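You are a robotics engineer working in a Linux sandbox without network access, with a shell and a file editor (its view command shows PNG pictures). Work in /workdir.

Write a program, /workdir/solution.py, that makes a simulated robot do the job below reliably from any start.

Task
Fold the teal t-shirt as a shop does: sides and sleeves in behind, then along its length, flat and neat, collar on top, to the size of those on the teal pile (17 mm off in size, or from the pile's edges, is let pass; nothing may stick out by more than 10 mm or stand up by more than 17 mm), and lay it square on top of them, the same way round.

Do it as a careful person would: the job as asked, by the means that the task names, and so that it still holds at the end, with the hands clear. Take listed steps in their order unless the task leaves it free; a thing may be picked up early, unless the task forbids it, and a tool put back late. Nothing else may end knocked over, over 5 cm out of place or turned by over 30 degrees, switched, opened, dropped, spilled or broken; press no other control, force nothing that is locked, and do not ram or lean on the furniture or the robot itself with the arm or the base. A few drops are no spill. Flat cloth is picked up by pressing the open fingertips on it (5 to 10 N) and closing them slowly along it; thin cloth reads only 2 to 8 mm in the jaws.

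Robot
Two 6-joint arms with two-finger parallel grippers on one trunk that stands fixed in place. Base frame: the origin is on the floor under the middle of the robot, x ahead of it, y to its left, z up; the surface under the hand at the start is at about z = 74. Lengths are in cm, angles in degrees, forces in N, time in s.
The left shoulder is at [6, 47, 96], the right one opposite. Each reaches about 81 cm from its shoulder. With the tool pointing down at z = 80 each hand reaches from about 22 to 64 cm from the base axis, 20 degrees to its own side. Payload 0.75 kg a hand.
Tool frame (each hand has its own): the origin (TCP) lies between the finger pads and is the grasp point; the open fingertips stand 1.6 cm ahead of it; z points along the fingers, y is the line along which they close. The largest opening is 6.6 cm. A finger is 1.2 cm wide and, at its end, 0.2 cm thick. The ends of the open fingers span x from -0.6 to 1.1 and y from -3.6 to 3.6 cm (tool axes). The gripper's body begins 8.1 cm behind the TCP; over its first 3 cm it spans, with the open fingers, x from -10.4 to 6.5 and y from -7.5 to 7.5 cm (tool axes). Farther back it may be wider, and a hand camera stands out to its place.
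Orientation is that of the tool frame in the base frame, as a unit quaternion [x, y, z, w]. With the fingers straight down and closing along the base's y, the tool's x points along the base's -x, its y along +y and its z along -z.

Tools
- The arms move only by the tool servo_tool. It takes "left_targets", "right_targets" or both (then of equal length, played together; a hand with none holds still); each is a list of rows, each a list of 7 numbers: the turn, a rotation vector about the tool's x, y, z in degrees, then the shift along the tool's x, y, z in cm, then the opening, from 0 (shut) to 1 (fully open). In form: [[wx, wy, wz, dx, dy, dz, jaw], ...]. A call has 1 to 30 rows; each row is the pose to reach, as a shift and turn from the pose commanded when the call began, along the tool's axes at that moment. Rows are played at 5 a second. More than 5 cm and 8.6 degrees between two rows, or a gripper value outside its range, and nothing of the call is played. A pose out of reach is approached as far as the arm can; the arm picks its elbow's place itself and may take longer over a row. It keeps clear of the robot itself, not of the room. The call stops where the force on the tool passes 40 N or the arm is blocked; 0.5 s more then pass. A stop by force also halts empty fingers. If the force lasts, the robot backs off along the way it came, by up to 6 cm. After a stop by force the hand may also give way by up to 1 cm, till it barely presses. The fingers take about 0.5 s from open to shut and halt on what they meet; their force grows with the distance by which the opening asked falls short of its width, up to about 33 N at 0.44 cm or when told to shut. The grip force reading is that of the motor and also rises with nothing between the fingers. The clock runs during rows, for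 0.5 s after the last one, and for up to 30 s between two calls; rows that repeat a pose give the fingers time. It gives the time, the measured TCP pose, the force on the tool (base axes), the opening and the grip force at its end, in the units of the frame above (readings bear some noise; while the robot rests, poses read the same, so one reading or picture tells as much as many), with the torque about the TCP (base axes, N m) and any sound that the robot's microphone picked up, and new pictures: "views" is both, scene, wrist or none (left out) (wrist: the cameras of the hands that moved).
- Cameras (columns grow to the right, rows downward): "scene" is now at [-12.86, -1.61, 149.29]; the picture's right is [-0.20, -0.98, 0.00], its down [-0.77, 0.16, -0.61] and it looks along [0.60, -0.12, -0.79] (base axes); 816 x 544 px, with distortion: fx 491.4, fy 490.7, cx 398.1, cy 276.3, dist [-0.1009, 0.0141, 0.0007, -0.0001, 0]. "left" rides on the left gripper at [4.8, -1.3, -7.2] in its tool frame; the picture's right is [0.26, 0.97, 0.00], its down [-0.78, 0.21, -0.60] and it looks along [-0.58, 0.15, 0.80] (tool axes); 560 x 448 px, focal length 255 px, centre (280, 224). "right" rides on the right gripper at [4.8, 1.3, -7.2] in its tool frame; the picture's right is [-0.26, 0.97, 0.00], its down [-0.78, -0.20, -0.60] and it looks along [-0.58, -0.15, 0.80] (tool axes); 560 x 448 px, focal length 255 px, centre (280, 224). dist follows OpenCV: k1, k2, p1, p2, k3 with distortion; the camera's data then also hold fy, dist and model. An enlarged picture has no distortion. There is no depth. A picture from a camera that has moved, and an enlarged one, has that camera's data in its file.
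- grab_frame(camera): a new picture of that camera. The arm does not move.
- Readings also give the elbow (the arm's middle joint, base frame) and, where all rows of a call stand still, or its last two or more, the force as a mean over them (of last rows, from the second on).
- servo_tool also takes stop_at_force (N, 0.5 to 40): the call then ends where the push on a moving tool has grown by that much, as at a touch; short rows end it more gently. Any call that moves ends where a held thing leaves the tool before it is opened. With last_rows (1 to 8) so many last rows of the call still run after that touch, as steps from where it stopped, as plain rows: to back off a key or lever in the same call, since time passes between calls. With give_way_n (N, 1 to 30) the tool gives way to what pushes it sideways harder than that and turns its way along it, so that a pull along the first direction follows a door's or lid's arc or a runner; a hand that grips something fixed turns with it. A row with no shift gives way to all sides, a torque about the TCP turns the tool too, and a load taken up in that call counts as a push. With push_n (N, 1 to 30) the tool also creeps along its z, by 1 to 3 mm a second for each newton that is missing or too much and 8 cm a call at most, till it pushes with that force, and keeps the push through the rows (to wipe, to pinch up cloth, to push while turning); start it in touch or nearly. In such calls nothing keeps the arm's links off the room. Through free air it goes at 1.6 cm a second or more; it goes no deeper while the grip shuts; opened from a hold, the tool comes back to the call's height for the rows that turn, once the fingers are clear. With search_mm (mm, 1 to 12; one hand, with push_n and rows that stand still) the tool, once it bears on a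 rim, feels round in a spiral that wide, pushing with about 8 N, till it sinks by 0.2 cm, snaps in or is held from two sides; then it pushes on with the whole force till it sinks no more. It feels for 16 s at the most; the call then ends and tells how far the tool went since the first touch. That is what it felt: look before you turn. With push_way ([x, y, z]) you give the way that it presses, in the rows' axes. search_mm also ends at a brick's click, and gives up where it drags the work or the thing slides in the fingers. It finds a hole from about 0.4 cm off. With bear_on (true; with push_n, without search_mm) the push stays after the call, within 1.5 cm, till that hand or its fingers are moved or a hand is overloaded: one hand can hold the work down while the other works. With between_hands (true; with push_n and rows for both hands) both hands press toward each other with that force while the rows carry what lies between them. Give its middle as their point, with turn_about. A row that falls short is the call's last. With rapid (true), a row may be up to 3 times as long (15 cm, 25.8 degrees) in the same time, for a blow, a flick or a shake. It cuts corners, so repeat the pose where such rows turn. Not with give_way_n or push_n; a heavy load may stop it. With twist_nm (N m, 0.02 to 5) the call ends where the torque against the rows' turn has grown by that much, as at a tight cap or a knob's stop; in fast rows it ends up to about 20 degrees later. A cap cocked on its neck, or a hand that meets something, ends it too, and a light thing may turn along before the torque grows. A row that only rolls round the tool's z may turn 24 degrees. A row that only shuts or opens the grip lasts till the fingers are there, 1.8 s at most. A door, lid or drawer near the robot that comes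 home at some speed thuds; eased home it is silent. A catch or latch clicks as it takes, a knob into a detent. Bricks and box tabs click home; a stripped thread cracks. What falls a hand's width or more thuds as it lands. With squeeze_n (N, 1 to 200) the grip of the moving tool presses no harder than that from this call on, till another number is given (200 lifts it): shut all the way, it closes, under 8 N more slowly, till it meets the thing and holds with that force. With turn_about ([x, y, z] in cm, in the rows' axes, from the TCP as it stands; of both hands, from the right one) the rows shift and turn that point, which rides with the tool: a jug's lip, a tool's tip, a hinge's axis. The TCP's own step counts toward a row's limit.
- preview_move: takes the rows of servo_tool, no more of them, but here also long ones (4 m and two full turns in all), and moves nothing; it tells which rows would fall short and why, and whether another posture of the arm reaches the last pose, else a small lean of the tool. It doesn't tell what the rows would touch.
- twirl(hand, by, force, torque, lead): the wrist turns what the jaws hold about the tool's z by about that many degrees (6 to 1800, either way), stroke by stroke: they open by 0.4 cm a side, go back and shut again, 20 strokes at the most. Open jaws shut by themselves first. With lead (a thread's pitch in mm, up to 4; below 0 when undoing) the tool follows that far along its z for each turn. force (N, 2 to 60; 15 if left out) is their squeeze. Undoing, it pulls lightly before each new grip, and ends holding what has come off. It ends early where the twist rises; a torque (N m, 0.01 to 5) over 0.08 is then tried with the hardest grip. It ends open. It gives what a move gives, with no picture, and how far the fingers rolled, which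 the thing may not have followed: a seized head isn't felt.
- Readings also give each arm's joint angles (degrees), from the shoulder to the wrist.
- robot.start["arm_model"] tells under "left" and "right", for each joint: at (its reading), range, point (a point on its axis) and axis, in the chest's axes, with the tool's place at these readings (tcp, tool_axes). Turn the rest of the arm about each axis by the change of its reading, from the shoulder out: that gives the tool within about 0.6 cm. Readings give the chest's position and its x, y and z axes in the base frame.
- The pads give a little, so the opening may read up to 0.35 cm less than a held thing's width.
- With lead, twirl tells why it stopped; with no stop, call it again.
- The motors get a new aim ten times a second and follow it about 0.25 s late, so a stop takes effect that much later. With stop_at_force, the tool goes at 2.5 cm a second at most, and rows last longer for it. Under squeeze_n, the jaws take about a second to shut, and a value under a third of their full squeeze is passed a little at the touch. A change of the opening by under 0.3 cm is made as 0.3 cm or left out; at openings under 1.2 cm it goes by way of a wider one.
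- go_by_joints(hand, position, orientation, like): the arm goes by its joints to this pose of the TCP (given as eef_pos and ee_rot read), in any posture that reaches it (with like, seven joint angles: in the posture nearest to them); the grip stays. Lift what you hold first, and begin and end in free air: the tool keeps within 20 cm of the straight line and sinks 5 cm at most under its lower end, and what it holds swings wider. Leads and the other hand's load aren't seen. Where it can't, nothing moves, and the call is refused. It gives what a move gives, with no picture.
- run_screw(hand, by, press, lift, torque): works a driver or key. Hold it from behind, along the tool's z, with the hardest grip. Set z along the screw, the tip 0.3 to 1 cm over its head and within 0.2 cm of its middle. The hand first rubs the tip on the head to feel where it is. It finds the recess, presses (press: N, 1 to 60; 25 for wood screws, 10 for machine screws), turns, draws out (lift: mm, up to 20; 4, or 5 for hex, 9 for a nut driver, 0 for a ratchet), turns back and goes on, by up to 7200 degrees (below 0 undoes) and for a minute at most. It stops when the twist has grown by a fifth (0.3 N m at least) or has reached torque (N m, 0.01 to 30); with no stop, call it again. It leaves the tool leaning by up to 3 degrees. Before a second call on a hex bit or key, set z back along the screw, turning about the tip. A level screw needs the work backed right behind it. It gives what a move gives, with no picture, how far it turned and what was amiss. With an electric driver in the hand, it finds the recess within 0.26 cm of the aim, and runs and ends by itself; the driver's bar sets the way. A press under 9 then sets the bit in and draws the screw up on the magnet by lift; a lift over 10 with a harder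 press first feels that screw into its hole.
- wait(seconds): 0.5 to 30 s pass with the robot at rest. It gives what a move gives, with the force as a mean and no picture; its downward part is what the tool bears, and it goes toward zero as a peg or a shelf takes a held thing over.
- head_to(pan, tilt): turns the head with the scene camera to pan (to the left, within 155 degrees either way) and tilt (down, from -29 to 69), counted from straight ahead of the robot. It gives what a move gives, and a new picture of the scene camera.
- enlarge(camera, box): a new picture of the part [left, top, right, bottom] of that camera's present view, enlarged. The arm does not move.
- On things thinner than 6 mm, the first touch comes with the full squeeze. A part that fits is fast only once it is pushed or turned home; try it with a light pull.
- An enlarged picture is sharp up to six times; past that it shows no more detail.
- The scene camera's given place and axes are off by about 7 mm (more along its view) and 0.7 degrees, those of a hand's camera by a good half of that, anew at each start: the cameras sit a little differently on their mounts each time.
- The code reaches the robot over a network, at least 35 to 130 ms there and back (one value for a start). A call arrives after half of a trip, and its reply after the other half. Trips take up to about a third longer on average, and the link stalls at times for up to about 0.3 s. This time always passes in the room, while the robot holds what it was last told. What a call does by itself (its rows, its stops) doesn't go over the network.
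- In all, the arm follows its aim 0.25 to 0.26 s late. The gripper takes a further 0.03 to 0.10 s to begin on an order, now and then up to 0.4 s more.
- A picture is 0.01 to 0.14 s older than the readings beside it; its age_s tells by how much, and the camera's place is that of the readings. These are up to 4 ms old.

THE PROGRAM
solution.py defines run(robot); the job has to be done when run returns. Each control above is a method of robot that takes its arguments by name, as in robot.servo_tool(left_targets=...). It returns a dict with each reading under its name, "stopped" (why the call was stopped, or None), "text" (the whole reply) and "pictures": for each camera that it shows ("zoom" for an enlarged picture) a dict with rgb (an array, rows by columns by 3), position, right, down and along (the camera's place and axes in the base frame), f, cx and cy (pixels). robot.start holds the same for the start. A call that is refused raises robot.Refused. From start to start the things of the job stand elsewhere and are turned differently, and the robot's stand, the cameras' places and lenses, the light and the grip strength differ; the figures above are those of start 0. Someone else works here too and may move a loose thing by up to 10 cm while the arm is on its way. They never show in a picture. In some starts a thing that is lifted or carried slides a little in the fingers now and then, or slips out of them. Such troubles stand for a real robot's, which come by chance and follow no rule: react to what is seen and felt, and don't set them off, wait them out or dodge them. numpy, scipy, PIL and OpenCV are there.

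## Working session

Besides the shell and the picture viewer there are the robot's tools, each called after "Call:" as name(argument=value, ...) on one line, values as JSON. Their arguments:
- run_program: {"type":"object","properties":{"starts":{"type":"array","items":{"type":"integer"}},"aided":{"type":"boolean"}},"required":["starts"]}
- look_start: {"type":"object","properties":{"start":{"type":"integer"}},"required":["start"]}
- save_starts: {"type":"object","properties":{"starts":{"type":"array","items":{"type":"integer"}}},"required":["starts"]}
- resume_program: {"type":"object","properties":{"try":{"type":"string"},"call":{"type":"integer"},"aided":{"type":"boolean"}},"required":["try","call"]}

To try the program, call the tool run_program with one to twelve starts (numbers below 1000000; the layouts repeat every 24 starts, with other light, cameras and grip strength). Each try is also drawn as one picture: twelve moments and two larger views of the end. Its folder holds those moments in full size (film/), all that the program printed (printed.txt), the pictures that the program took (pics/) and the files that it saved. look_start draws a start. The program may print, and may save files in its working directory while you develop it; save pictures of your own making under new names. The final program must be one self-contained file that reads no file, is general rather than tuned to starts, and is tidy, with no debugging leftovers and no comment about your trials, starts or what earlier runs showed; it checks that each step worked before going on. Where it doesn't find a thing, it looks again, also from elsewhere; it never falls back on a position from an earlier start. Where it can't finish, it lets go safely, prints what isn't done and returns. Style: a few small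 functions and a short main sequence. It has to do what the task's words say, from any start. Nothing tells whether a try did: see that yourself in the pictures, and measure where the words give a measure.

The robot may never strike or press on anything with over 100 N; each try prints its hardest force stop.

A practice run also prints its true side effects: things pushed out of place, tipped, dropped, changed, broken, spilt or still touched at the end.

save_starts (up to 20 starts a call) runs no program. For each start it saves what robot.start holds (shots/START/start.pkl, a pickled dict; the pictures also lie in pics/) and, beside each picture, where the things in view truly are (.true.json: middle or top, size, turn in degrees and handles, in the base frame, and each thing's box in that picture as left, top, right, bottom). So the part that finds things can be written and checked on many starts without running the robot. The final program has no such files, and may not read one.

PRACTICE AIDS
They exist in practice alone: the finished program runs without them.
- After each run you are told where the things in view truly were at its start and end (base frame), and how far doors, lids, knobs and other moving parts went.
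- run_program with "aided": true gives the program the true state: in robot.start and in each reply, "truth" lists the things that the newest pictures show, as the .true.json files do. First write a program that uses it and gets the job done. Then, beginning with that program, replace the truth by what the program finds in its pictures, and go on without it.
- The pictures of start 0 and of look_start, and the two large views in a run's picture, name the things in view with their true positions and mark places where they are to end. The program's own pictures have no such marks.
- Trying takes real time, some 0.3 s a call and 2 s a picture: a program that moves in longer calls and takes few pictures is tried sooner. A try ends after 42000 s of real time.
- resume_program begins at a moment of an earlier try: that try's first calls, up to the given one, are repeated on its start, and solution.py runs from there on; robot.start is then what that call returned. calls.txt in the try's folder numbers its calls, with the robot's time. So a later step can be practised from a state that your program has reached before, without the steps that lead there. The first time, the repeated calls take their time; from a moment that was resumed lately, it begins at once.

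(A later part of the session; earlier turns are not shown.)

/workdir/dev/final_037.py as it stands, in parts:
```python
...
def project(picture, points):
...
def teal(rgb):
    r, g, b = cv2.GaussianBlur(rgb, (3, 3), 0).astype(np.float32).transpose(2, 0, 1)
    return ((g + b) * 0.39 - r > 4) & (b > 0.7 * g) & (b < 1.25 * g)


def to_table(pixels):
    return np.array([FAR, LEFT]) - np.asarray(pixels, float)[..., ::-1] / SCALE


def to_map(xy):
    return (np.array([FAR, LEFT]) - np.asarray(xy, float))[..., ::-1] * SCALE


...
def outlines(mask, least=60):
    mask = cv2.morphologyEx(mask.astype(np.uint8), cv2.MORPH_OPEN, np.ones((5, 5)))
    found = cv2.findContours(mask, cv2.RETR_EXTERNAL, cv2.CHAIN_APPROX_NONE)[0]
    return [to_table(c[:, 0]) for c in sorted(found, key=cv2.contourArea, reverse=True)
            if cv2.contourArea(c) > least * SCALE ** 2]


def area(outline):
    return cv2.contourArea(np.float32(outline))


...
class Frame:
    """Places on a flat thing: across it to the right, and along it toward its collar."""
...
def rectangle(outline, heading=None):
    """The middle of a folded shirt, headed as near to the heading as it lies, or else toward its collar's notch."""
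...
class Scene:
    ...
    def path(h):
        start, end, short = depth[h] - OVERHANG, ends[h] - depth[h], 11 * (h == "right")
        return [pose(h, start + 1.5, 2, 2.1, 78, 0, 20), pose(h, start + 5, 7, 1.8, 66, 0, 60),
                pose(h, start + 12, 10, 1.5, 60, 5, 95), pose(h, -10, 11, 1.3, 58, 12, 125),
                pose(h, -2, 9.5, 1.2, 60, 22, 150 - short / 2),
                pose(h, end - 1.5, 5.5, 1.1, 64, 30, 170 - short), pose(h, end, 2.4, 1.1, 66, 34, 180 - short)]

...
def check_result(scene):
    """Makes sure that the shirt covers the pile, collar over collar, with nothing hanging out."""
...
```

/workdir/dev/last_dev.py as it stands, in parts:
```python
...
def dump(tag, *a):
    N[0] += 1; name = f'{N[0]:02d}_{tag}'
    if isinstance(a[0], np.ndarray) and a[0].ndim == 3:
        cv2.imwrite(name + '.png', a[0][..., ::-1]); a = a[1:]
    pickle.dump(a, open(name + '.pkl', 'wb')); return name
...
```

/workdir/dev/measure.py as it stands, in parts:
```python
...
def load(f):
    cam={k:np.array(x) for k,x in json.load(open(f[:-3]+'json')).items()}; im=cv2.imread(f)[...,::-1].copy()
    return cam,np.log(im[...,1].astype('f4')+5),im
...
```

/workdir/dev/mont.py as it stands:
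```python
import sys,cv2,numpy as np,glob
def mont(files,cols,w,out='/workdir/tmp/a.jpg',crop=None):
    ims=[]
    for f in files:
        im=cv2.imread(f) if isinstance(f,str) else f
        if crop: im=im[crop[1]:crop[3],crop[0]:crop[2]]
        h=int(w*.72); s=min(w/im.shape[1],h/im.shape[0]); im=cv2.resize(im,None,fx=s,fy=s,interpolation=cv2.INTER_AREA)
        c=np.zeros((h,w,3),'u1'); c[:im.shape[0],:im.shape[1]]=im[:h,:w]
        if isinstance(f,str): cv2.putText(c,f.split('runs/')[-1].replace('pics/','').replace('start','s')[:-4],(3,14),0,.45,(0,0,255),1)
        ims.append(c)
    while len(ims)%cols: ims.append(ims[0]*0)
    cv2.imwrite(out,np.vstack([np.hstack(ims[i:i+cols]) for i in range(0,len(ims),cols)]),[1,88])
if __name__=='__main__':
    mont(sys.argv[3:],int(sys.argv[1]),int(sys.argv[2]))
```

View /workdir/tmp/a.png

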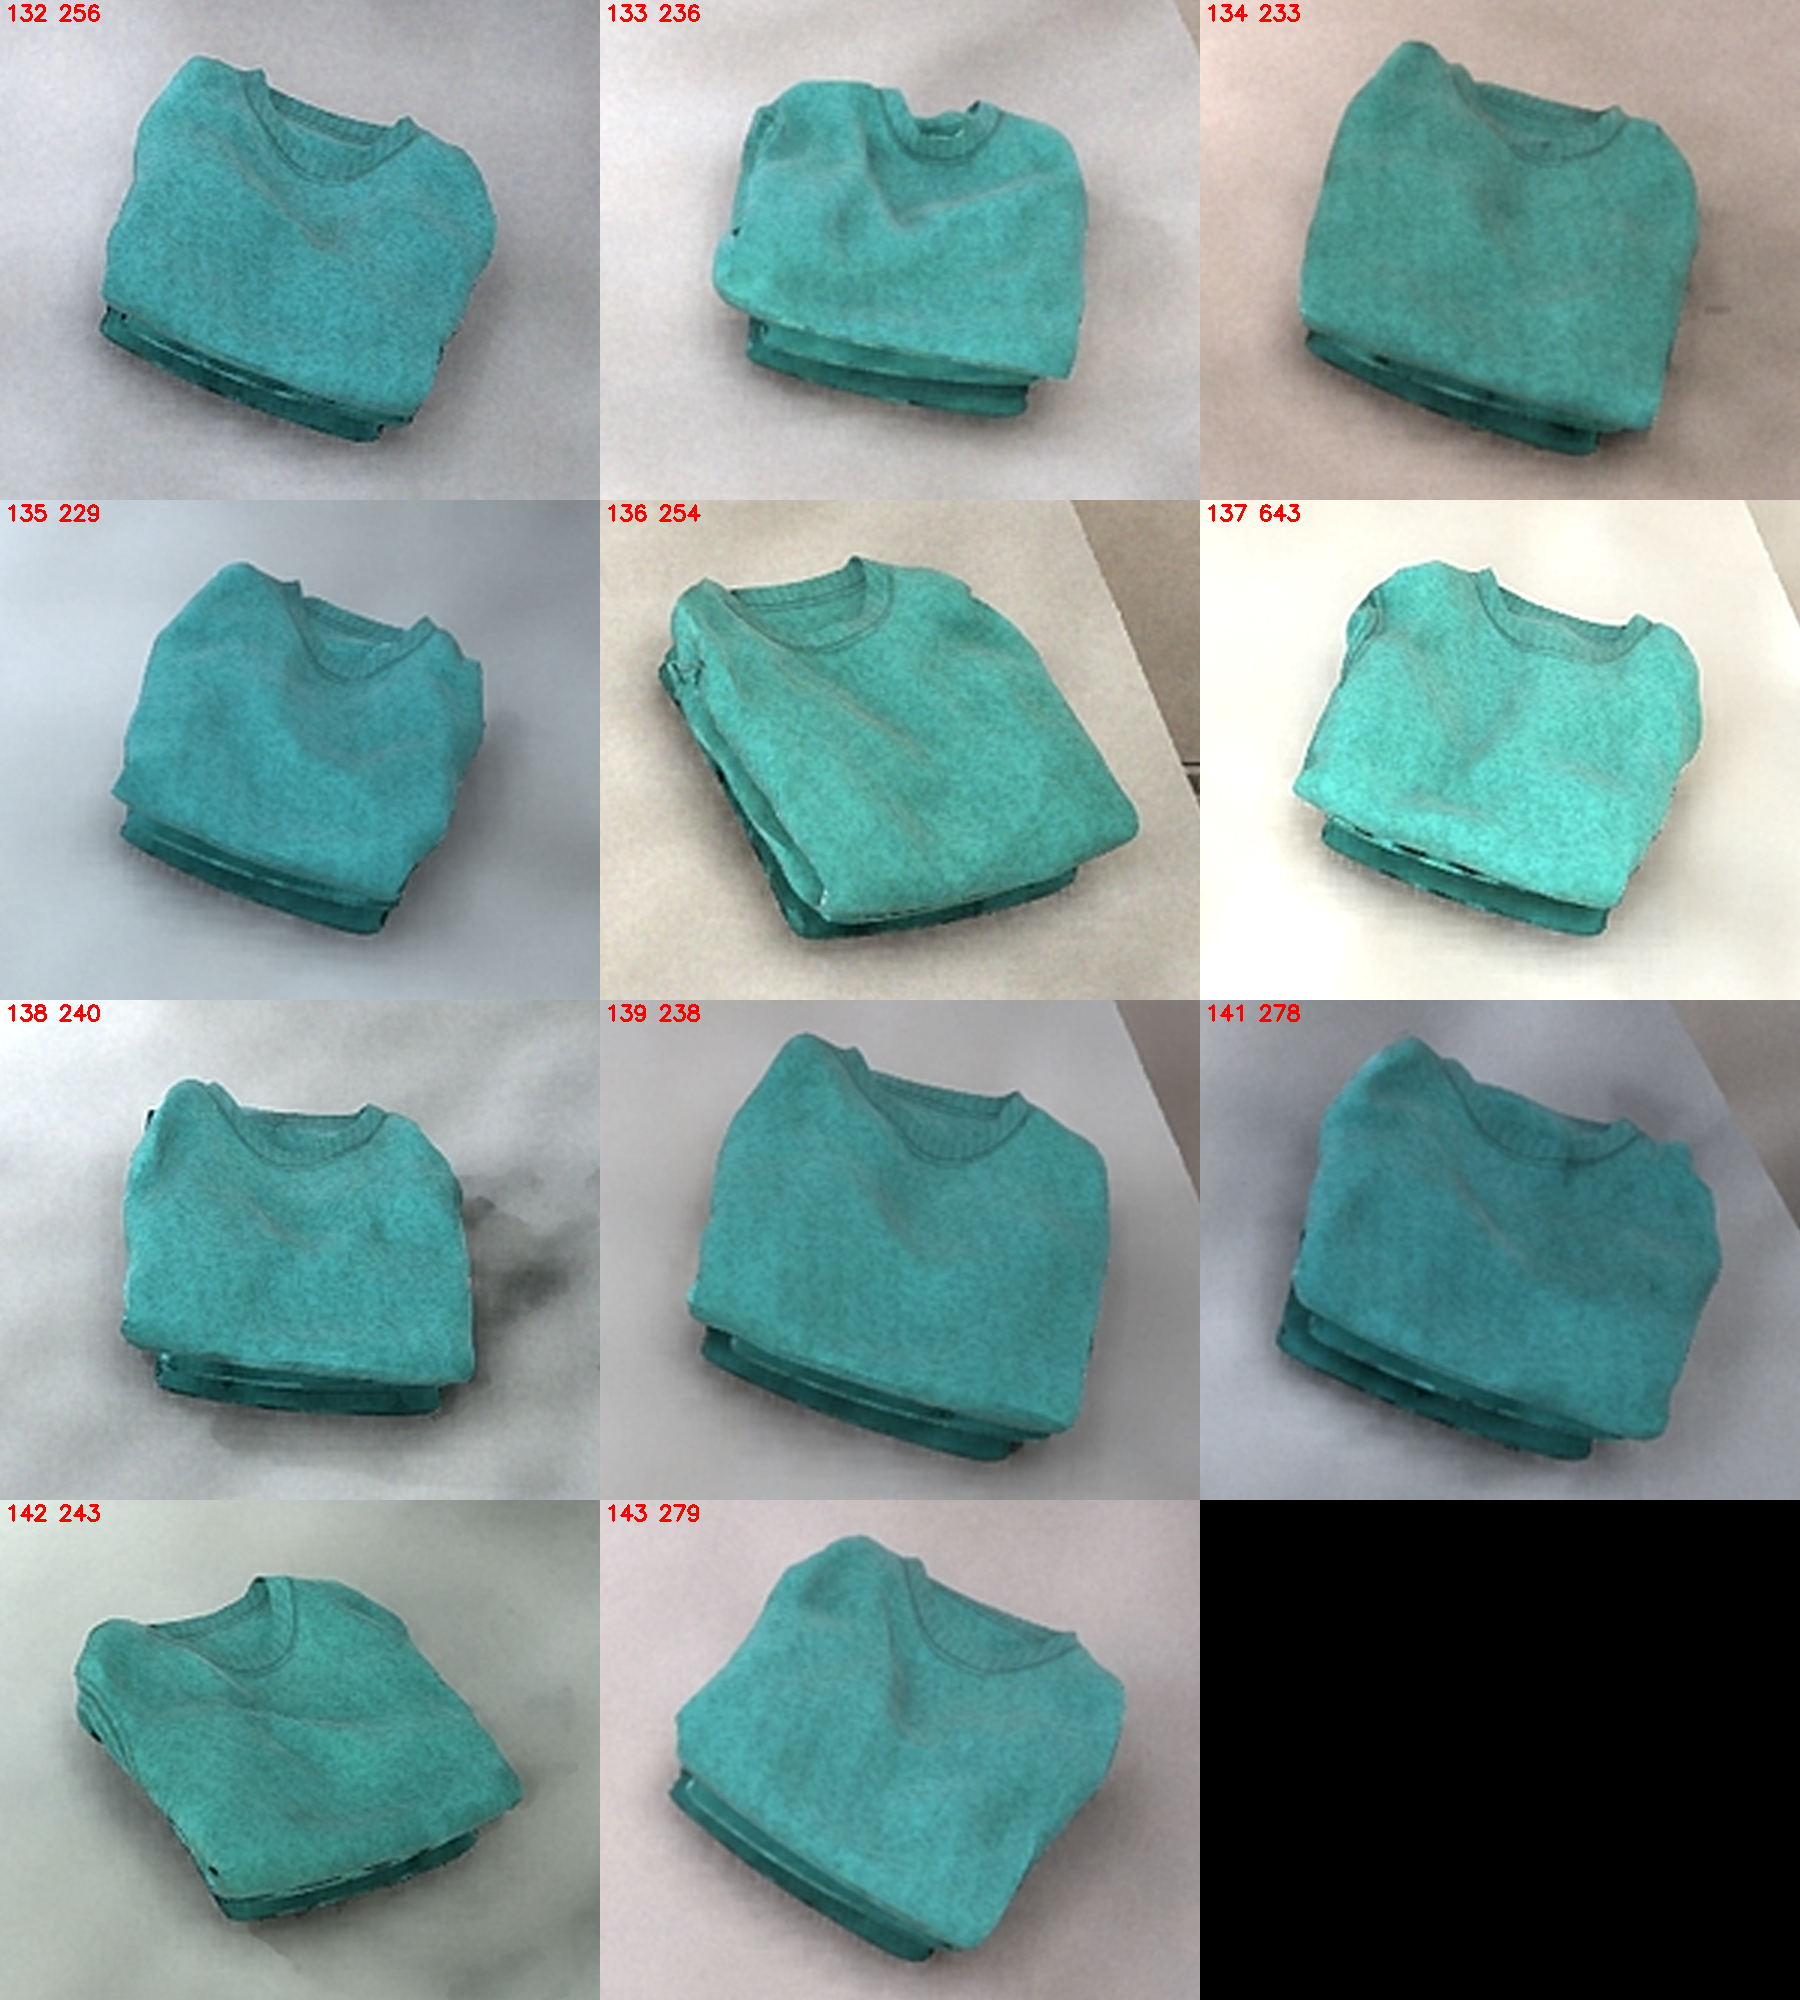

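```bash
cd /workdir; for d in runs/03[45]_start* runs/046_start140; do if grep -q "z_drawn" $d/log.txt; then echo $d $(grep -B2 -A1 "held at" $d/log.txt | tail -4 | grep -oE " o[0-9.]+ g[0-9]+" | tr -d '\n') neck $(grep -E "z_laid TRUE" $d/log.txt | sed -n 2p | grep -oE "\]\] \[[^[]*\] " ) $(grep -B6 "held at" $d/log.txt | tail -7 | sed -n 4p | grep -oE "F\[[^]]*\] T\[[^]]*\]" | tr '\n' ' '); fi; done; sed -n 140,175p runs/037_start133/calls.txt; python3 dev/mont.py 4 480 $(for s in 034_start100 034_start102 034_start104 034_start98 035_start108 035_start110 035_start111 035_start113 035_start115 035_start109 035_start112 046_start140; do ls runs/$s/*z_drawn.png | tail -1; done)
```

```text
runs/034_start100 o0.51 g6 o0.39 g6 o0.47 g5 o0.39 g6 o0.47 g4 o0.35 g5 neck ]] [-1.22 11.49] F[ 1 -1 9] T[0.07 0.31 0. ] F[-1 -3 5] T[-0.15 -0.04 -0.02]
runs/034_start102 o0.42 g23 o0.46 g5 o0.40 g23 o0.45 g5 o0.37 g23 o0.39 g3 neck ]] [-1.71 10.77] F[ -4 -10 9] T[-0.13 -0.13 -0.03]
runs/034_start103 o0.50 g8 o0.31 g29 o0.44 g6 o0.31 g29 o0.42 g5 o0.29 g29 neck ]] [-1.17 11.07] F[2 0 9] T[ 0.09 0.36 -0.02] F[-3 -8 6] T[-0.17 -0.1 0.01]
runs/034_start104 o0.46 g9 o0.16 g33 o0.43 g6 o0.16 g33 o0.42 g6 o0.16 g33 neck ]] [-0.96 10.41] F[-2 -6 5] T[-0.18 0.09 0.01]
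runs/034_start105 o0.34 g33 o0.45 g4 o0.34 g33 o0.42 g4 o0.34 g33 o0.29 g32 neck ]] [-0.81 11.55] F[-4 -8 6] T[-0.15 -0.07 0.01]
runs/034_start107 o0.34 g33 o0.47 g4 o0.34 g33 o0.47 g4 o0.34 g33 o0.43 g4 neck ]] [-1.01 11.32] F[ 1 -1 7] T[ 0.1 0.29 -0.01] F[ -3 -10 6] T[-0.13 0. -0.03]
runs/034_start97 o0.36 g24 o0.33 g24 o0.34 g24 o0.32 g24 o0.34 g24 o0.32 g24 neck ]] [-0.95 11.65] F[ 2 -1 4] T[0.07 0.23 0.03] F[-4 -8 7] T[-0.15 -0.07 0.01]
runs/034_start98 o0.52 g4 o0.30 g32 o0.33 g31 o0.30 g31 o0.33 g31 o0.30 g31 neck ]] [-0.06 10.09] F[-2 1 8] T[0.15 0.33 0.01]
runs/035_start108 o0.43 g25 o0.46 g5 o0.40 g25 o0.40 g4 o0.40 g25 o0.26 g25 neck ]] [ 0.06 10.14] F[-6 2 10] T[0.14 0.29 0. ] F[-5 -8 8] T[-0.17 -0.1 -0.04]
runs/035_start109 o0.45 g7 o0.45 g6 o0.42 g6 o0.49 g6 o0.42 g6 o0.45 g5 neck ]] [-0.05 12.34] F[ 0 -1 9] T[0.1 0.34 0. ] F[ -4 -10 7] T[-0.14 -0.1 0. ]
runs/035_start110 o0.33 g33 o0.44 g8 o0.33 g33 o0.44 g7 o0.33 g33 o0.41 g7 neck ]] [-0.02 11.91] F[1 0 7] T[0.07 0.24 0.01] F[ -3 -10 7] T[-0.15 -0.05 -0.07]
runs/035_start111 o0.51 g5 o0.47 g6 o0.46 g4 o0.46 g5 o0.30 g33 o0.29 g33 neck ]] [-0.99 11.22] F[ 0 -1 7] T[0.1 0.33 0.04] F[-4 -8 9] T[-0.18 -0.11 -0.01]
runs/035_start112 o0.49 g9 o0.33 g20 o0.43 g7 o0.33 g20 o0.43 g7 o0.33 g20 neck ]] [ 0.6 12.11] F[-4 -9 8] T[-0.17 -0.05 0.01]
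runs/035_start113 o0.53 g6 o0.42 g5 o0.53 g6 o0.38 g5 o0.49 g5 o0.38 g4 neck ]] [ 0.21 11.51] F[1 1 8] T[0.1 0.3 0. ] F[-4 -8 6] T[-0.15 -0.09 0.04]
runs/035_start115 o0.44 g8 o0.42 g3 o0.44 g7 o0.42 g4 o0.42 g7 o0.26 g33 neck ]] [-1.08 11.94] F[ 0 -1 7] T[ 0.15 0.32 -0.01] F[1 2 6] T[-0.19 -0.1 -0.03]
runs/046_start140 o0.22 g33 o0.32 g3 o0.19 g33 o0.19 g33 o0.22 g33 o0.19 g33 neck ]] [0.5 7.04] F[1 0 9] T[0.1 0.31 0.04] F[ -4 -10 8] T[-0.16 -0.12 0.01]
140 251.4 s servo_tool
141 251.5 s enlarge
142 253.8 s servo_tool
143 254.6 s servo_tool
144 257.0 s servo_tool
145 260.3 s servo_tool
146 260.4 s enlarge
147 264.2 s servo_tool
148 265.4 s servo_tool
149 266.6 s servo_tool
150 268.5 s servo_tool
151 269.5 s servo_tool
152 276.2 s servo_tool
153 277.0 s servo_tool
154 279.0 s servo_tool
155 282.0 s servo_tool
156 285.2 s servo_tool
157 286.4 s servo_tool
158 287.4 s servo_tool
159 288.1 s servo_tool
160 289.1 s servo_tool
161 290.6 s servo_tool
162 291.8 s servo_tool
163 292.8 s servo_tool
164 293.5 s servo_tool
165 294.5 s servo_tool
166 295.7 s servo_tool
167 296.9 s servo_tool
168 298.1 s servo_tool
169 299.1 s servo_tool
170 300.5 s servo_tool
171 301.7 s servo_tool
172 302.7 s servo_tool
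173 303.5 s servo_tool
174 304.4 s servo_tool
175 305.9 s servo_tool
```

View /workdir/tmp/a.jpg

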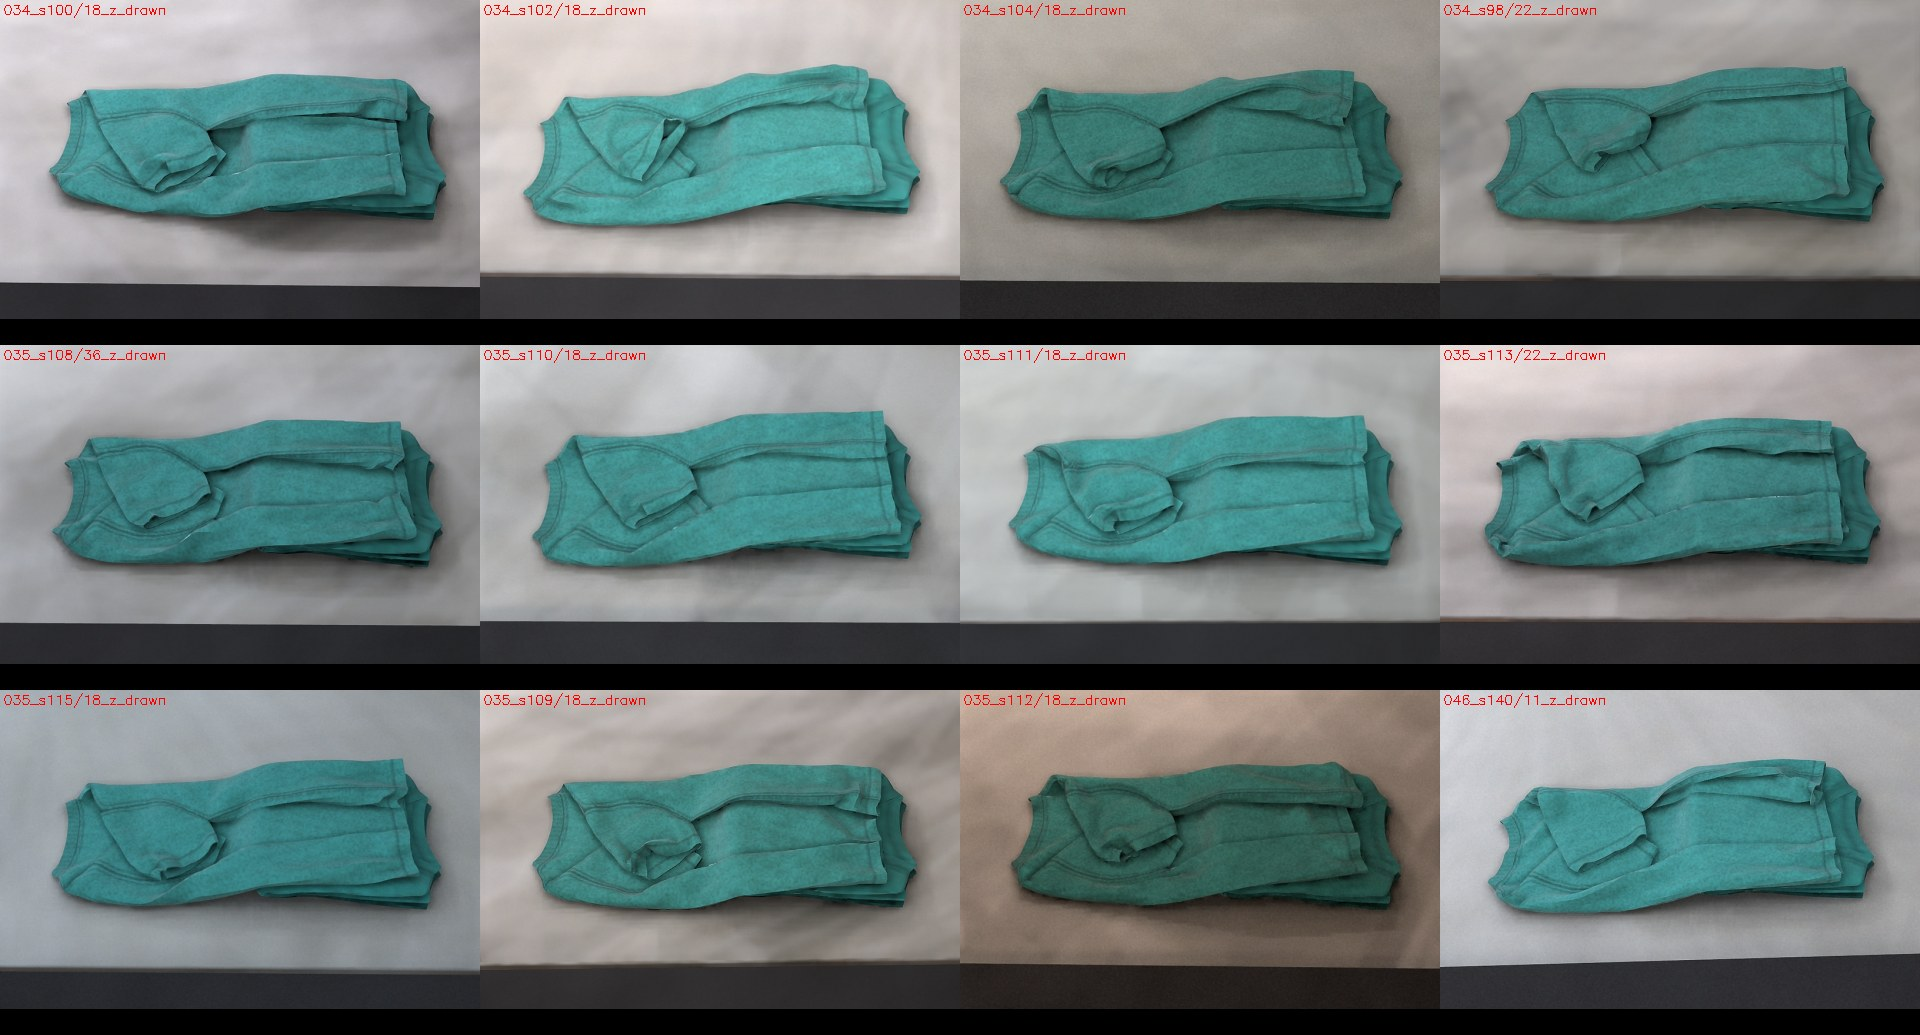

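```bash
cd /workdir; python3 dev/mont.py 3 640 runs/046_start140/{03_fold_sides,04_z_held,06_z_strip}.png $(for s in 035_start110 035_start113; do ls runs/$s/*flat_shirt.png | tail -1; ls runs/$s/*z_held.png | tail -1; ls runs/$s/*z_strip.png | tail -1; done); sed -n '/first fold/,/z_strip/p' runs/046_start140/log.txt | tail -22 | cut -c1-250; sed -n '/first fold/,/z_strip/p' runs/035_start110/log.txt | head -16 | cut -c1-250; cat dev/checkdata2.py | head -40; cat dev/checktest.py
```

```text
[908|356] first fold [-8.99 -9.2 ] [8.9 9.1 9.2 9.3 9.2 9.1 9.  9.  9.  8.9 9. ]
  t=359.2 | l [63.2 27.7  8.7] e[0.  0.3 0.3] lean20 F[-11   2   0] T[0.06 0.05 0.01] o4.80 g0
  t=360.5 | l [63.2 27.7  2.5] e[ 0.3 -0.1  0.7] lean20 F[ 3 -1  2] T[ 0.09  0.13 -0.04] o4.80 g0
  t=361.5 | l [62.8 27.7 -0.7] e[ 0.5 -0.2  1.1] lean20 F[3 0 6] T[ 0.07  0.25 -0.09] o4.80 g0
  t=363.5 | l [60.3 27.4 -0.7] e[ 0.8 -0.2  1.1] lean20 F[ 9  0 10] T[ 0.06  0.1  -0.03] o0.19 g33
  t=364.5 | l [60.8 27.5  3. ] e[-1.   0.1 -2.4] lean20 F[-1  0 -4] T[-0.02 -0.12  0.05] o0.19 g32
[976|364] first fold [-8.99 -9.2 ] [8.9 9.1 9.2 9.3 9.2 9.1 9.  9.  9.  8.9 9. ]
  t=367.8 | r [55.8 -3.   8.8] e[ 0.2 -0.4  0.5] lean28 F[-5 -4  0] T[-0.09  0.08  0.03] o4.77 g0
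  t=369.1 | r [55.8 -3.   2.6] e[ 0.5 -0.1  0.9] lean28 F[2 1 2] T[-0.11  0.09  0.06] o4.77 g0
  t=370.1 | r [55.3 -2.9 -0.8] e[0.9 0.2 2. ] lean28 F[ 3  1 10] T[-0.02  0.25  0.1 ] o4.77 g0
  t=372.0 | r [52.7 -1.3 -0.8] e[ 1.5 -0.1  1.8] lean28 F[ 9  5 10] T[-0.13  0.03  0.05] o0.19 g27
  t=373.0 | r [53.7 -1.9  3. ] e[-0.5 -0.3 -2. ] lean28 F[ 2  3 -1] T[ 0.11 -0.03 -0.03] o0.19 g26
[1164|373] 04_z_held true pile [41.6, -22.4, 77.1] -88.0 seen [ 41.89 -22.43] -87.7542474269867
  t=376.7 | l [37.4 28.4  1.6] e[ 0.6 -0.1  0.8] lean17 F[ 1 -1  2] T[0.09 0.08 0.09] o0.16 g33 | r [43.4 -1.5  1.6] e[ 0.1 -0.4 -0.5] lean25 F[ 3  6 -1] T[-0.04  0.05 -0.11] o0.16 g26
  t=377.5 | l [36.7 28.6  0.8] e[ 0.7 -0.2  0.8] lean17 F[ 1 -1  2] T[0.06 0.08 0.06] o0.16 g33 | r [43.3 -1.1  2.1] e[-0.  -0.8 -0.9] lean25 F[-2 -4 -1] T[ 0.12 -0.02  0.03] o0.16 g26
  t=379.6 | l [33.7 28.7  7.8] e[-0.3  0.4 -0.7] lean17 F[ 0  0 -4] T[-0.09 -0.05 -0.07] o2.98 g0 | r [40.3 -1.   9.1] e[-0.1 -0.8 -2.2] lean25 F[ 0 -2 -3] T[ 0.05 -0.05  0.08] o2.98 g0
  t=382.9 | l [24. 64. 38.] e[-0.4 -0.  -0.4] lean0 F[-2 -4 -4] T[ 0.1  -0.09 -0.03] o6.56 g0 | r [ 24. -64.  38.] e[-0.2 -0.1 -0.3] lean0 F[-2  1 -4] T[-0.09 -0.06 -0.03] o6.56 g0
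[1307|383]   pile? [38.59 17.76] [ 88.96 740.81   0.9 ]
[1307|383]   pile? [ 41.83 -22.46] [-87.22 397.     0.88]
[1308|383] look 05_fold_second_side area 778 top_z 77.5
[1308|383] strip [39.86 39.96] [88.85 43.45 18.63  0.74] True [7.9 8.6 9.1 9.3 9.4 9.5 9.5 9.5 9.5 9.5 9.6 9.3 9.2 9.1] [ 8.7  9.8  9.5  8.9  8.8  8.7  8.4  8.9  9.3  9.2  9.8  9.9 10.   9.4]
[1310|383] 06_z_strip top_z 77.5
[3414|177] first fold [-8.77 -9.53] [9.  9.4 9.4 9.5 9.3 9.3 9.3 9.2 8.9 8.8 8.5]
  t=181.5 | r [55.8 -3.6  8.8] e[0.1 0.1 0.6] lean28 F[-1 -1  1] T[-0.11  0.11 -0.02] o4.81 g0 | l [64.  26.3  8.8] e[-0.2  0.1  0.2] lean28 F[-7  2  1] T[ 0.04  0.13 -0.07] o4.81 g0
  t=182.7 | r [55.8 -3.6  2.6] e[0.2 0.2 0.6] lean28 F[-1  0  2] T[-0.06  0.07  0.04] o4.81 g0 | l [64.  26.3  2.6] e[ 0.2 -0.1  0.6] lean28 F[3 1 1] T[ 0.04  0.12 -0.1 ] o4.81 g0
  t=183.7 | r [55.6 -3.8 -0.6] e[0.4 0.5 1.3] lean28 F[1 1 4] T[-0.06  0.17  0.06] o4.81 g0 | l [63.8 26.4 -0.5] e[ 0.4 -0.3  0.9] lean28 F[3 0 4] T[-0.01  0.23 -0.07] o4.81 g0
  t=184.5 | r [55.6 -3.8 -1.1] e[0.5 0.6 1.8] lean28 F[-3 -3  9] T[-0.01  0.27  0.09] o4.81 g0
  t=186.0 | r [52.9 -2.5 -1.1] e[1.3 0.3 1.8] lean28 F[ 9  4 10] T[-0.05  0.12  0.05] o0.22 g22 | l [61.2 25.9 -0.5] e[ 0.8 -0.3  1. ] lean28 F[11 -1 10] T[ 0.    0.16 -0.1 ] o0.18 g33
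  t=187.0 | r [53.6 -2.7  3. ] e[-0.5 -0.2 -2.2] lean28 F[ 3  3 -2] T[ 0.04 -0.08 -0.04] o0.22 g22 | l [61.6 26.   3. ] e[-0.8 -0.  -2.4] lean28 F[ 3  0 -3] T[-0.02 -0.14  0.08] o0.18 g33
[3537|187] 10_z_held true pile [41.6, -21.8, 77.1] -86.0 seen [ 41.63 -21.84] -85.51539945602417
  t=190.7 | l [36.4 27.3  1.6] e[ 0.6 -0.2  0.8] lean16 F[ 1 -1  2] T[0.12 0.09 0.05] o0.18 g33 | r [42.7 -2.2  1.6] e[ 0.2 -0.1  0. ] lean25 F[1 4 0] T[-0.08  0.04 -0.08] o0.22 g22
  t=191.5 | l [35.8 27.6  0.8] e[ 0.6 -0.3  0.8] lean16 F[ 2 -1  2] T[0.09 0.1  0.1 ] o0.18 g33 | r [42.4 -2.1  1.6] e[ 0.3 -0.2 -0.1] lean25 F[ 2  4 -1] T[-0.09  0.09 -0.04] o0.22 g22
  t=194.1 | l [32.8 27.7  7.8] e[-0.3  0.4 -0.7] lean16 F[-1  1 -3] T[-0.12 -0.11 -0.06] o3.00 g0 | r [39.4 -1.9  8.6] e[-0.  -0.6 -1.9] lean25 F[ 0  1 -3] T[ 0.06 -0.08  0.01] o2.92 g0
  t=197.3 | l [24. 64. 38.] e[-0.2 -0.  -0.6] lean0 F[-2 -2 -4] T[ 0.1  -0.07  0.  ] o6.59 g0 | r [ 24. -64.  38.] e[-0.1  0.1 -0.5] lean0 F[-2  1 -3] T[-0.04 -0.06  0.  ] o6.59 g0
[3744|197]   pile? [37.75 17.3 ] [ 87.3  775.57   0.94]
[3744|197]   pile? [ 41.67 -21.81] [-85.96 396.43   0.88]
[3744|197] look 12_fold_sides area 814 top_z 76.8
[3744|197] strip [39.51 39.72] [88.02 44.04 18.93  0.17] True [8.8 9.4 9.5 9.5 9.6 9.6 9.6 9.6 9.5 9.4 9.4 9.5 9.4 8.8] [10.   9.5  9.5  9.4  9.4  9.4  9.5  9.5  9.5  9.6  9.5  9.4  9.4  9.3]
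import sys,glob,pickle,cv2,numpy as np,os,re
os.chdir('/workdir/tmp'); sys.path.insert(0,'/workdir')
import solution as S; from solution import *
for d in sorted(sum((glob.glob(f'/workdir/runs/{r}_*') for r in sys.argv[1:]),[])):
    fs=sorted(glob.glob(d+'/*check_result.pkl'))
    if not fs: continue
    f=fs[-1]; o,t,po,ph,ft=pickle.load(open(f,'rb')); v=cv2.imread(f[:-3]+'png')[...,::-1]
    st=pickle.load(open(glob.glob(d+'/*_start.pkl')[0],'rb')); cam=st[2]; P=Frame(po,ph)
    raised=lambda o,h:o+(cam[:2]-o)*(h-.3)/(cam[2]-74)
    lo,hi=P.local(o),P.local(raised(o,6))
    rows=np.arange(-8,7); near=breadth(lo,1,rows); far=breadth(hi,-1,rows)
    c=P.local(np.array(t['corners'])[:,:2]) if t else np.zeros((4,2))
    nk=neckline(v,Frame(raised(P(-.8,hi[:,1].max()),-6.2),ph))
    print(d[-11:],[int(1000*neckline(v,lambda p:raised(P(p*[sg,1]+[u0,hi[:,1].max()-.3]),-6.2))) for sg in (1,-1) for u0 in (-1,0)],'w %.1f l %.1f'%(lo[:,0].max()-hi[:,0].min(),np.ptp(hi[:,1])),t and t['top_z']); continue
    print(d[-11:],'near %.1f %.1f far %.1f %.1f  v %.1f %.1f fold %.1f neck %.0f'%(np.median(near),lo[:,0].max(),np.median(far),-hi[:,0].min(),hi[:,1].min(),hi[:,1].max(),np.median(rim(-hi,np.arange(-6,7))),nk*1000),'| true u',c[:,0].min().round(1),c[:,0].max().round(1),'v',c[:,1].min().round(1),t and P.local(np.array(t['neck'][:2])).round(1),t and t['top_z'])
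import sys,glob,pickle,cv2,numpy as np,os
os.chdir('/workdir/tmp'); sys.path.insert(0,'/workdir')
import solution as S; from solution import *
S.verdict=lambda *a:0; S.note=lambda *a:0; S.log=print
for d in sorted(sum((glob.glob(f'/workdir/runs/{r}_*') for r in sys.argv[1:]),[])):
    fs=sorted(glob.glob(d+'/*check_result.pkl'))
    if not fs: continue
    o,t,po,ph,ft=pickle.load(open(fs[-1],'rb')); v=cv2.imread(fs[-1][:-3]+'png')[...,::-1]; st=pickle.load(open(glob.glob(d+'/*_start.pkl')[0],'rb'))
    e=Eye.__new__(Eye); e.error=st[1]; e.scene=dict(position=st[2],right=[0,-1,0],down=[-.77,0,-.64],along=[.64,0,-.77]); e.views=lambda:[v]
    s=Scene.__new__(Scene); s.eye=e; s.pile=Frame(po,ph); print(d[-11:],end=' ')
    try: check_result(s)
    except Trouble as t: print('   ->',t)
```

View /workdir/tmp/a.jpg

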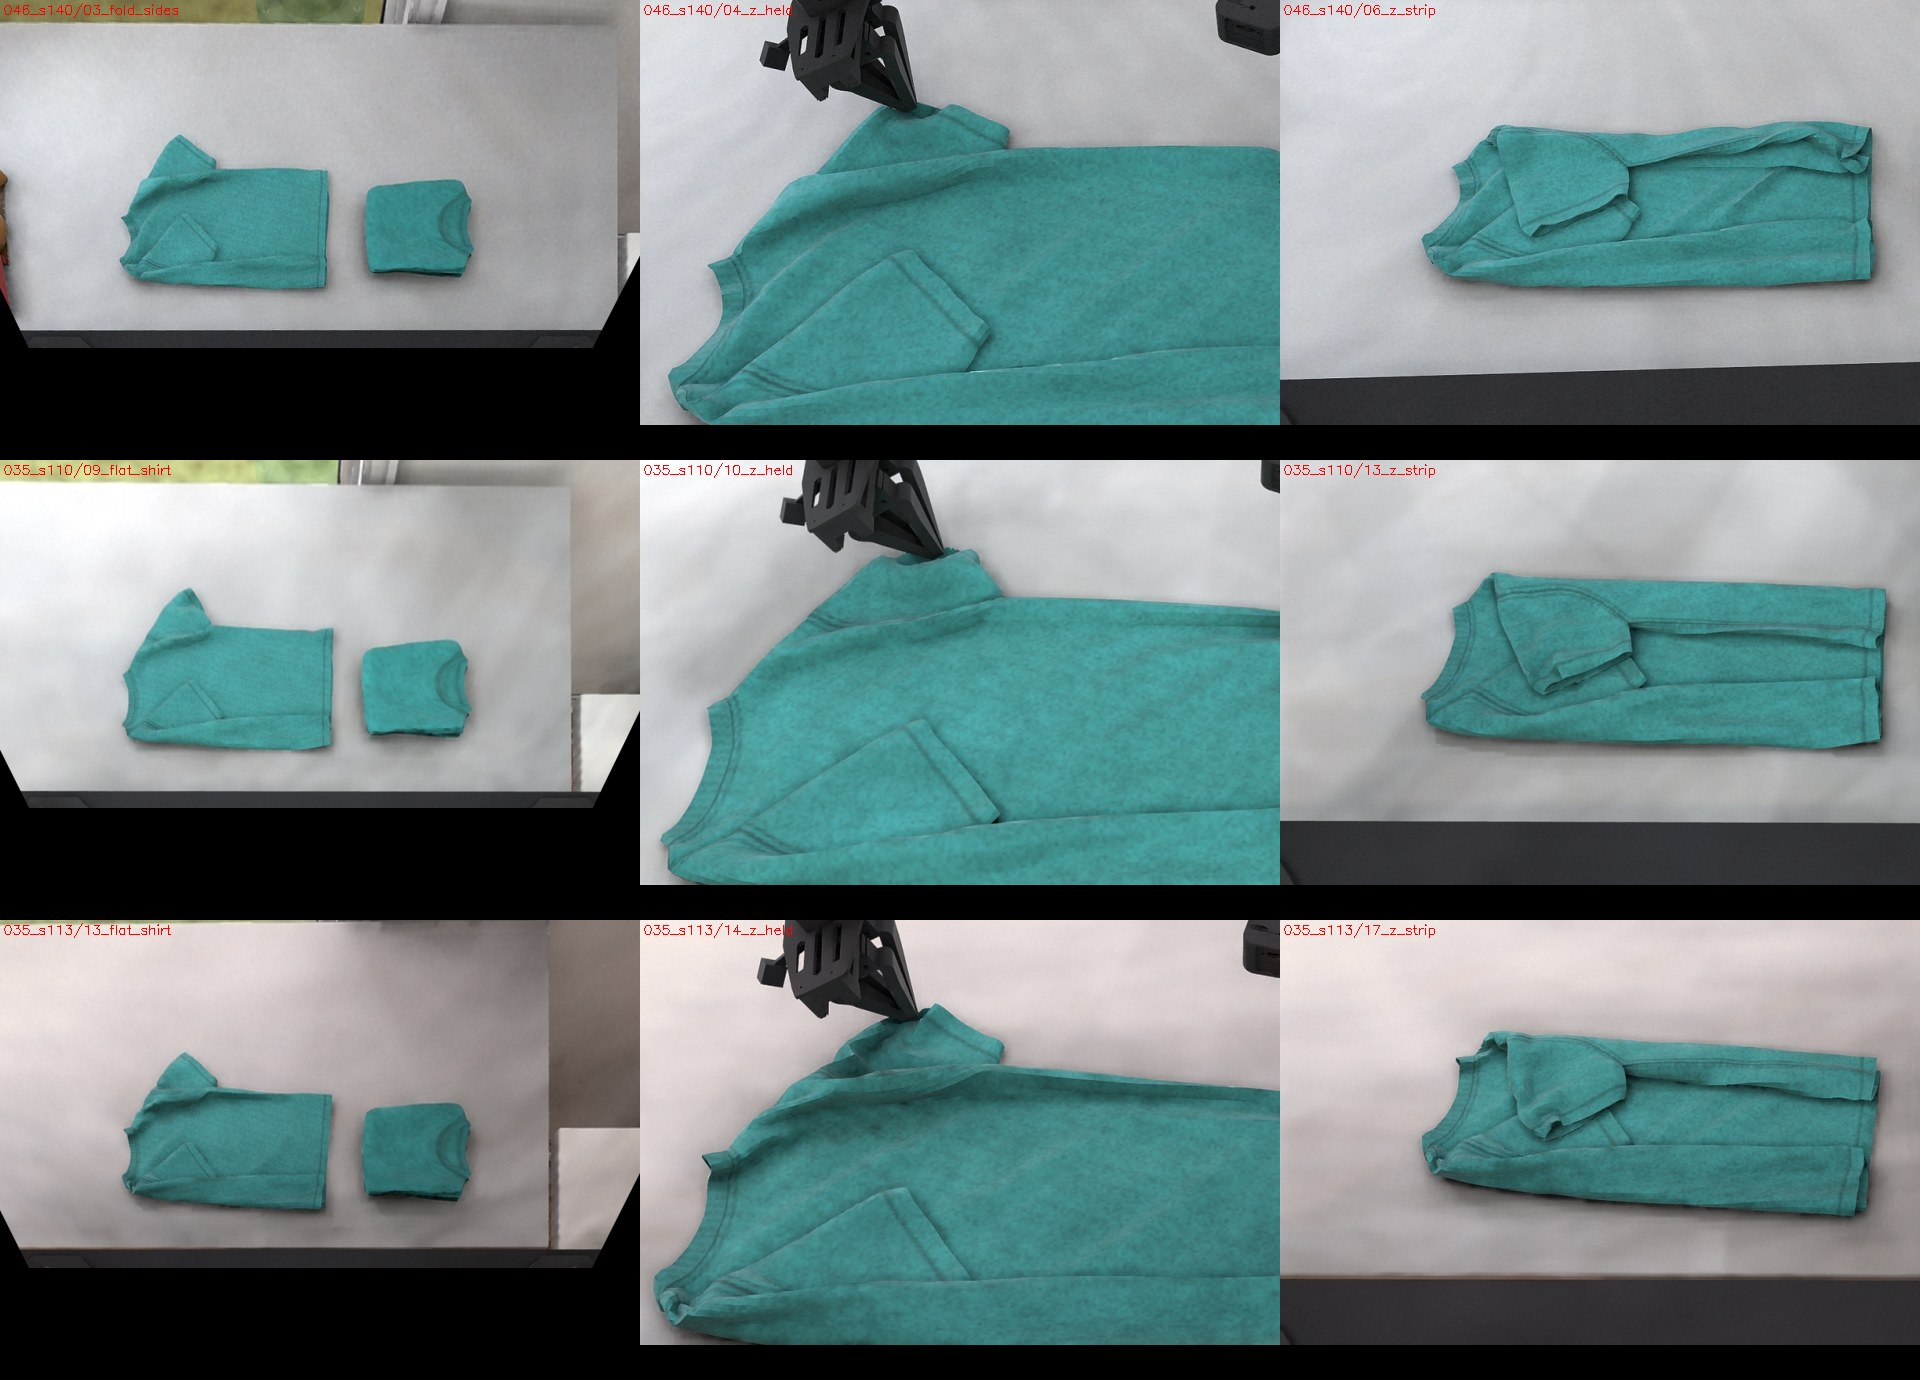

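```bash
cd /workdir; cat > dev/collars.py <<'E'
"""top views of finished packets at the station, in the pile's frame"""
import sys,glob,pickle,json,cv2,numpy as np,os
sys.path.insert(0,'/workdir/dev')
import final_037 as P
from final_037 import Frame,project,teal
xy=P.to_table(np.stack(np.meshgrid(np.arange(1360),np.arange(740)),-1))
cases=[]
for d in sorted(glob.glob('/workdir/runs/03[45]_start*'))+['/workdir/runs/046_start140']:
    fs=sorted(glob.glob(d+'/*check_result.pkl'))
    if not fs: continue
    o,t,po,ph,ft=pickle.load(open(fs[-1],'rb')); v=cv2.imread(fs[-1][:-3]+'png')[...,::-1].copy()
    z=sorted(glob.glob(d+'/*z_laid.pkl'))[0]; cam=pickle.load(open(z,'rb'))[0]['position']
    cases.append((d[-12:],v,o,np.array(cam),Frame(po,ph)))
for d in sorted(glob.glob('/workdir/runs/037_start*')):
    if d.endswith('140'): continue
    got=None; prev=None
    for f in sorted(glob.glob(d+'/pics/*_zoom.png'))[::-1]:
        cam={k:np.array(x) for k,x in json.load(open(f[:-3]+'json')).items()}
        if cam['f']>700 or abs(cam['right'][0])>.05: continue
        p=project(cam,np.dstack([xy,xy[...,0]*0+74.3])).astype('f4'); v=cv2.remap(cv2.imread(f),p[...,0],p[...,1],cv2.INTER_LINEAR)[...,::-1].copy()
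        os_=P.outlines(teal(v),200)
        if len(os_)==2:
            o=min(os_,key=lambda o:o[:,1].mean()); c=cam['position']; F=P.rectangle(o+(c[:2]-o)*1.8/(c[2]-74)); break
        if P.area(os_[0])<620: got=v,os_[0],cam['position']
    cases.append((d[-12:],*got,F))
pickle.dump([(n,v,o,c,(F.origin,F.heading)) for n,v,o,c,F in cases],open('/workdir/tmp/collars.pkl','wb'))
u,w=np.meshgrid(np.arange(-13,13,.1),np.arange(15,-15,-.1)); T=[]
for n,v,o,c,F in cases:
    q=F(np.dstack([u,w])); q=q+(c[:2]-q)*(-6.5)/(c[2]-74); p=P.to_map(q).astype('f4'); t=cv2.remap(v,p[...,0],p[...,1],cv2.INTER_CUBIC)[...,::-1]
    t=np.uint8(np.clip(t*(150/np.median(t[100:200,80:180,1])),0,255)); cv2.rectangle(t,(130-93,150-112),(130+93,150+112),(0,0,255),1); cv2.putText(t,n[-12:].replace('start',''),(3,14),0,.5,(0,0,255)); T.append(t)
T+=[T[0]*0]*(-len(T)%7); cv2.imwrite('/workdir/tmp/a.png',np.vstack([np.hstack(T[i:i+7]) for i in range(0,len(T),7)]))
E
python3 dev/collars.py
```

```text
(no output)
```

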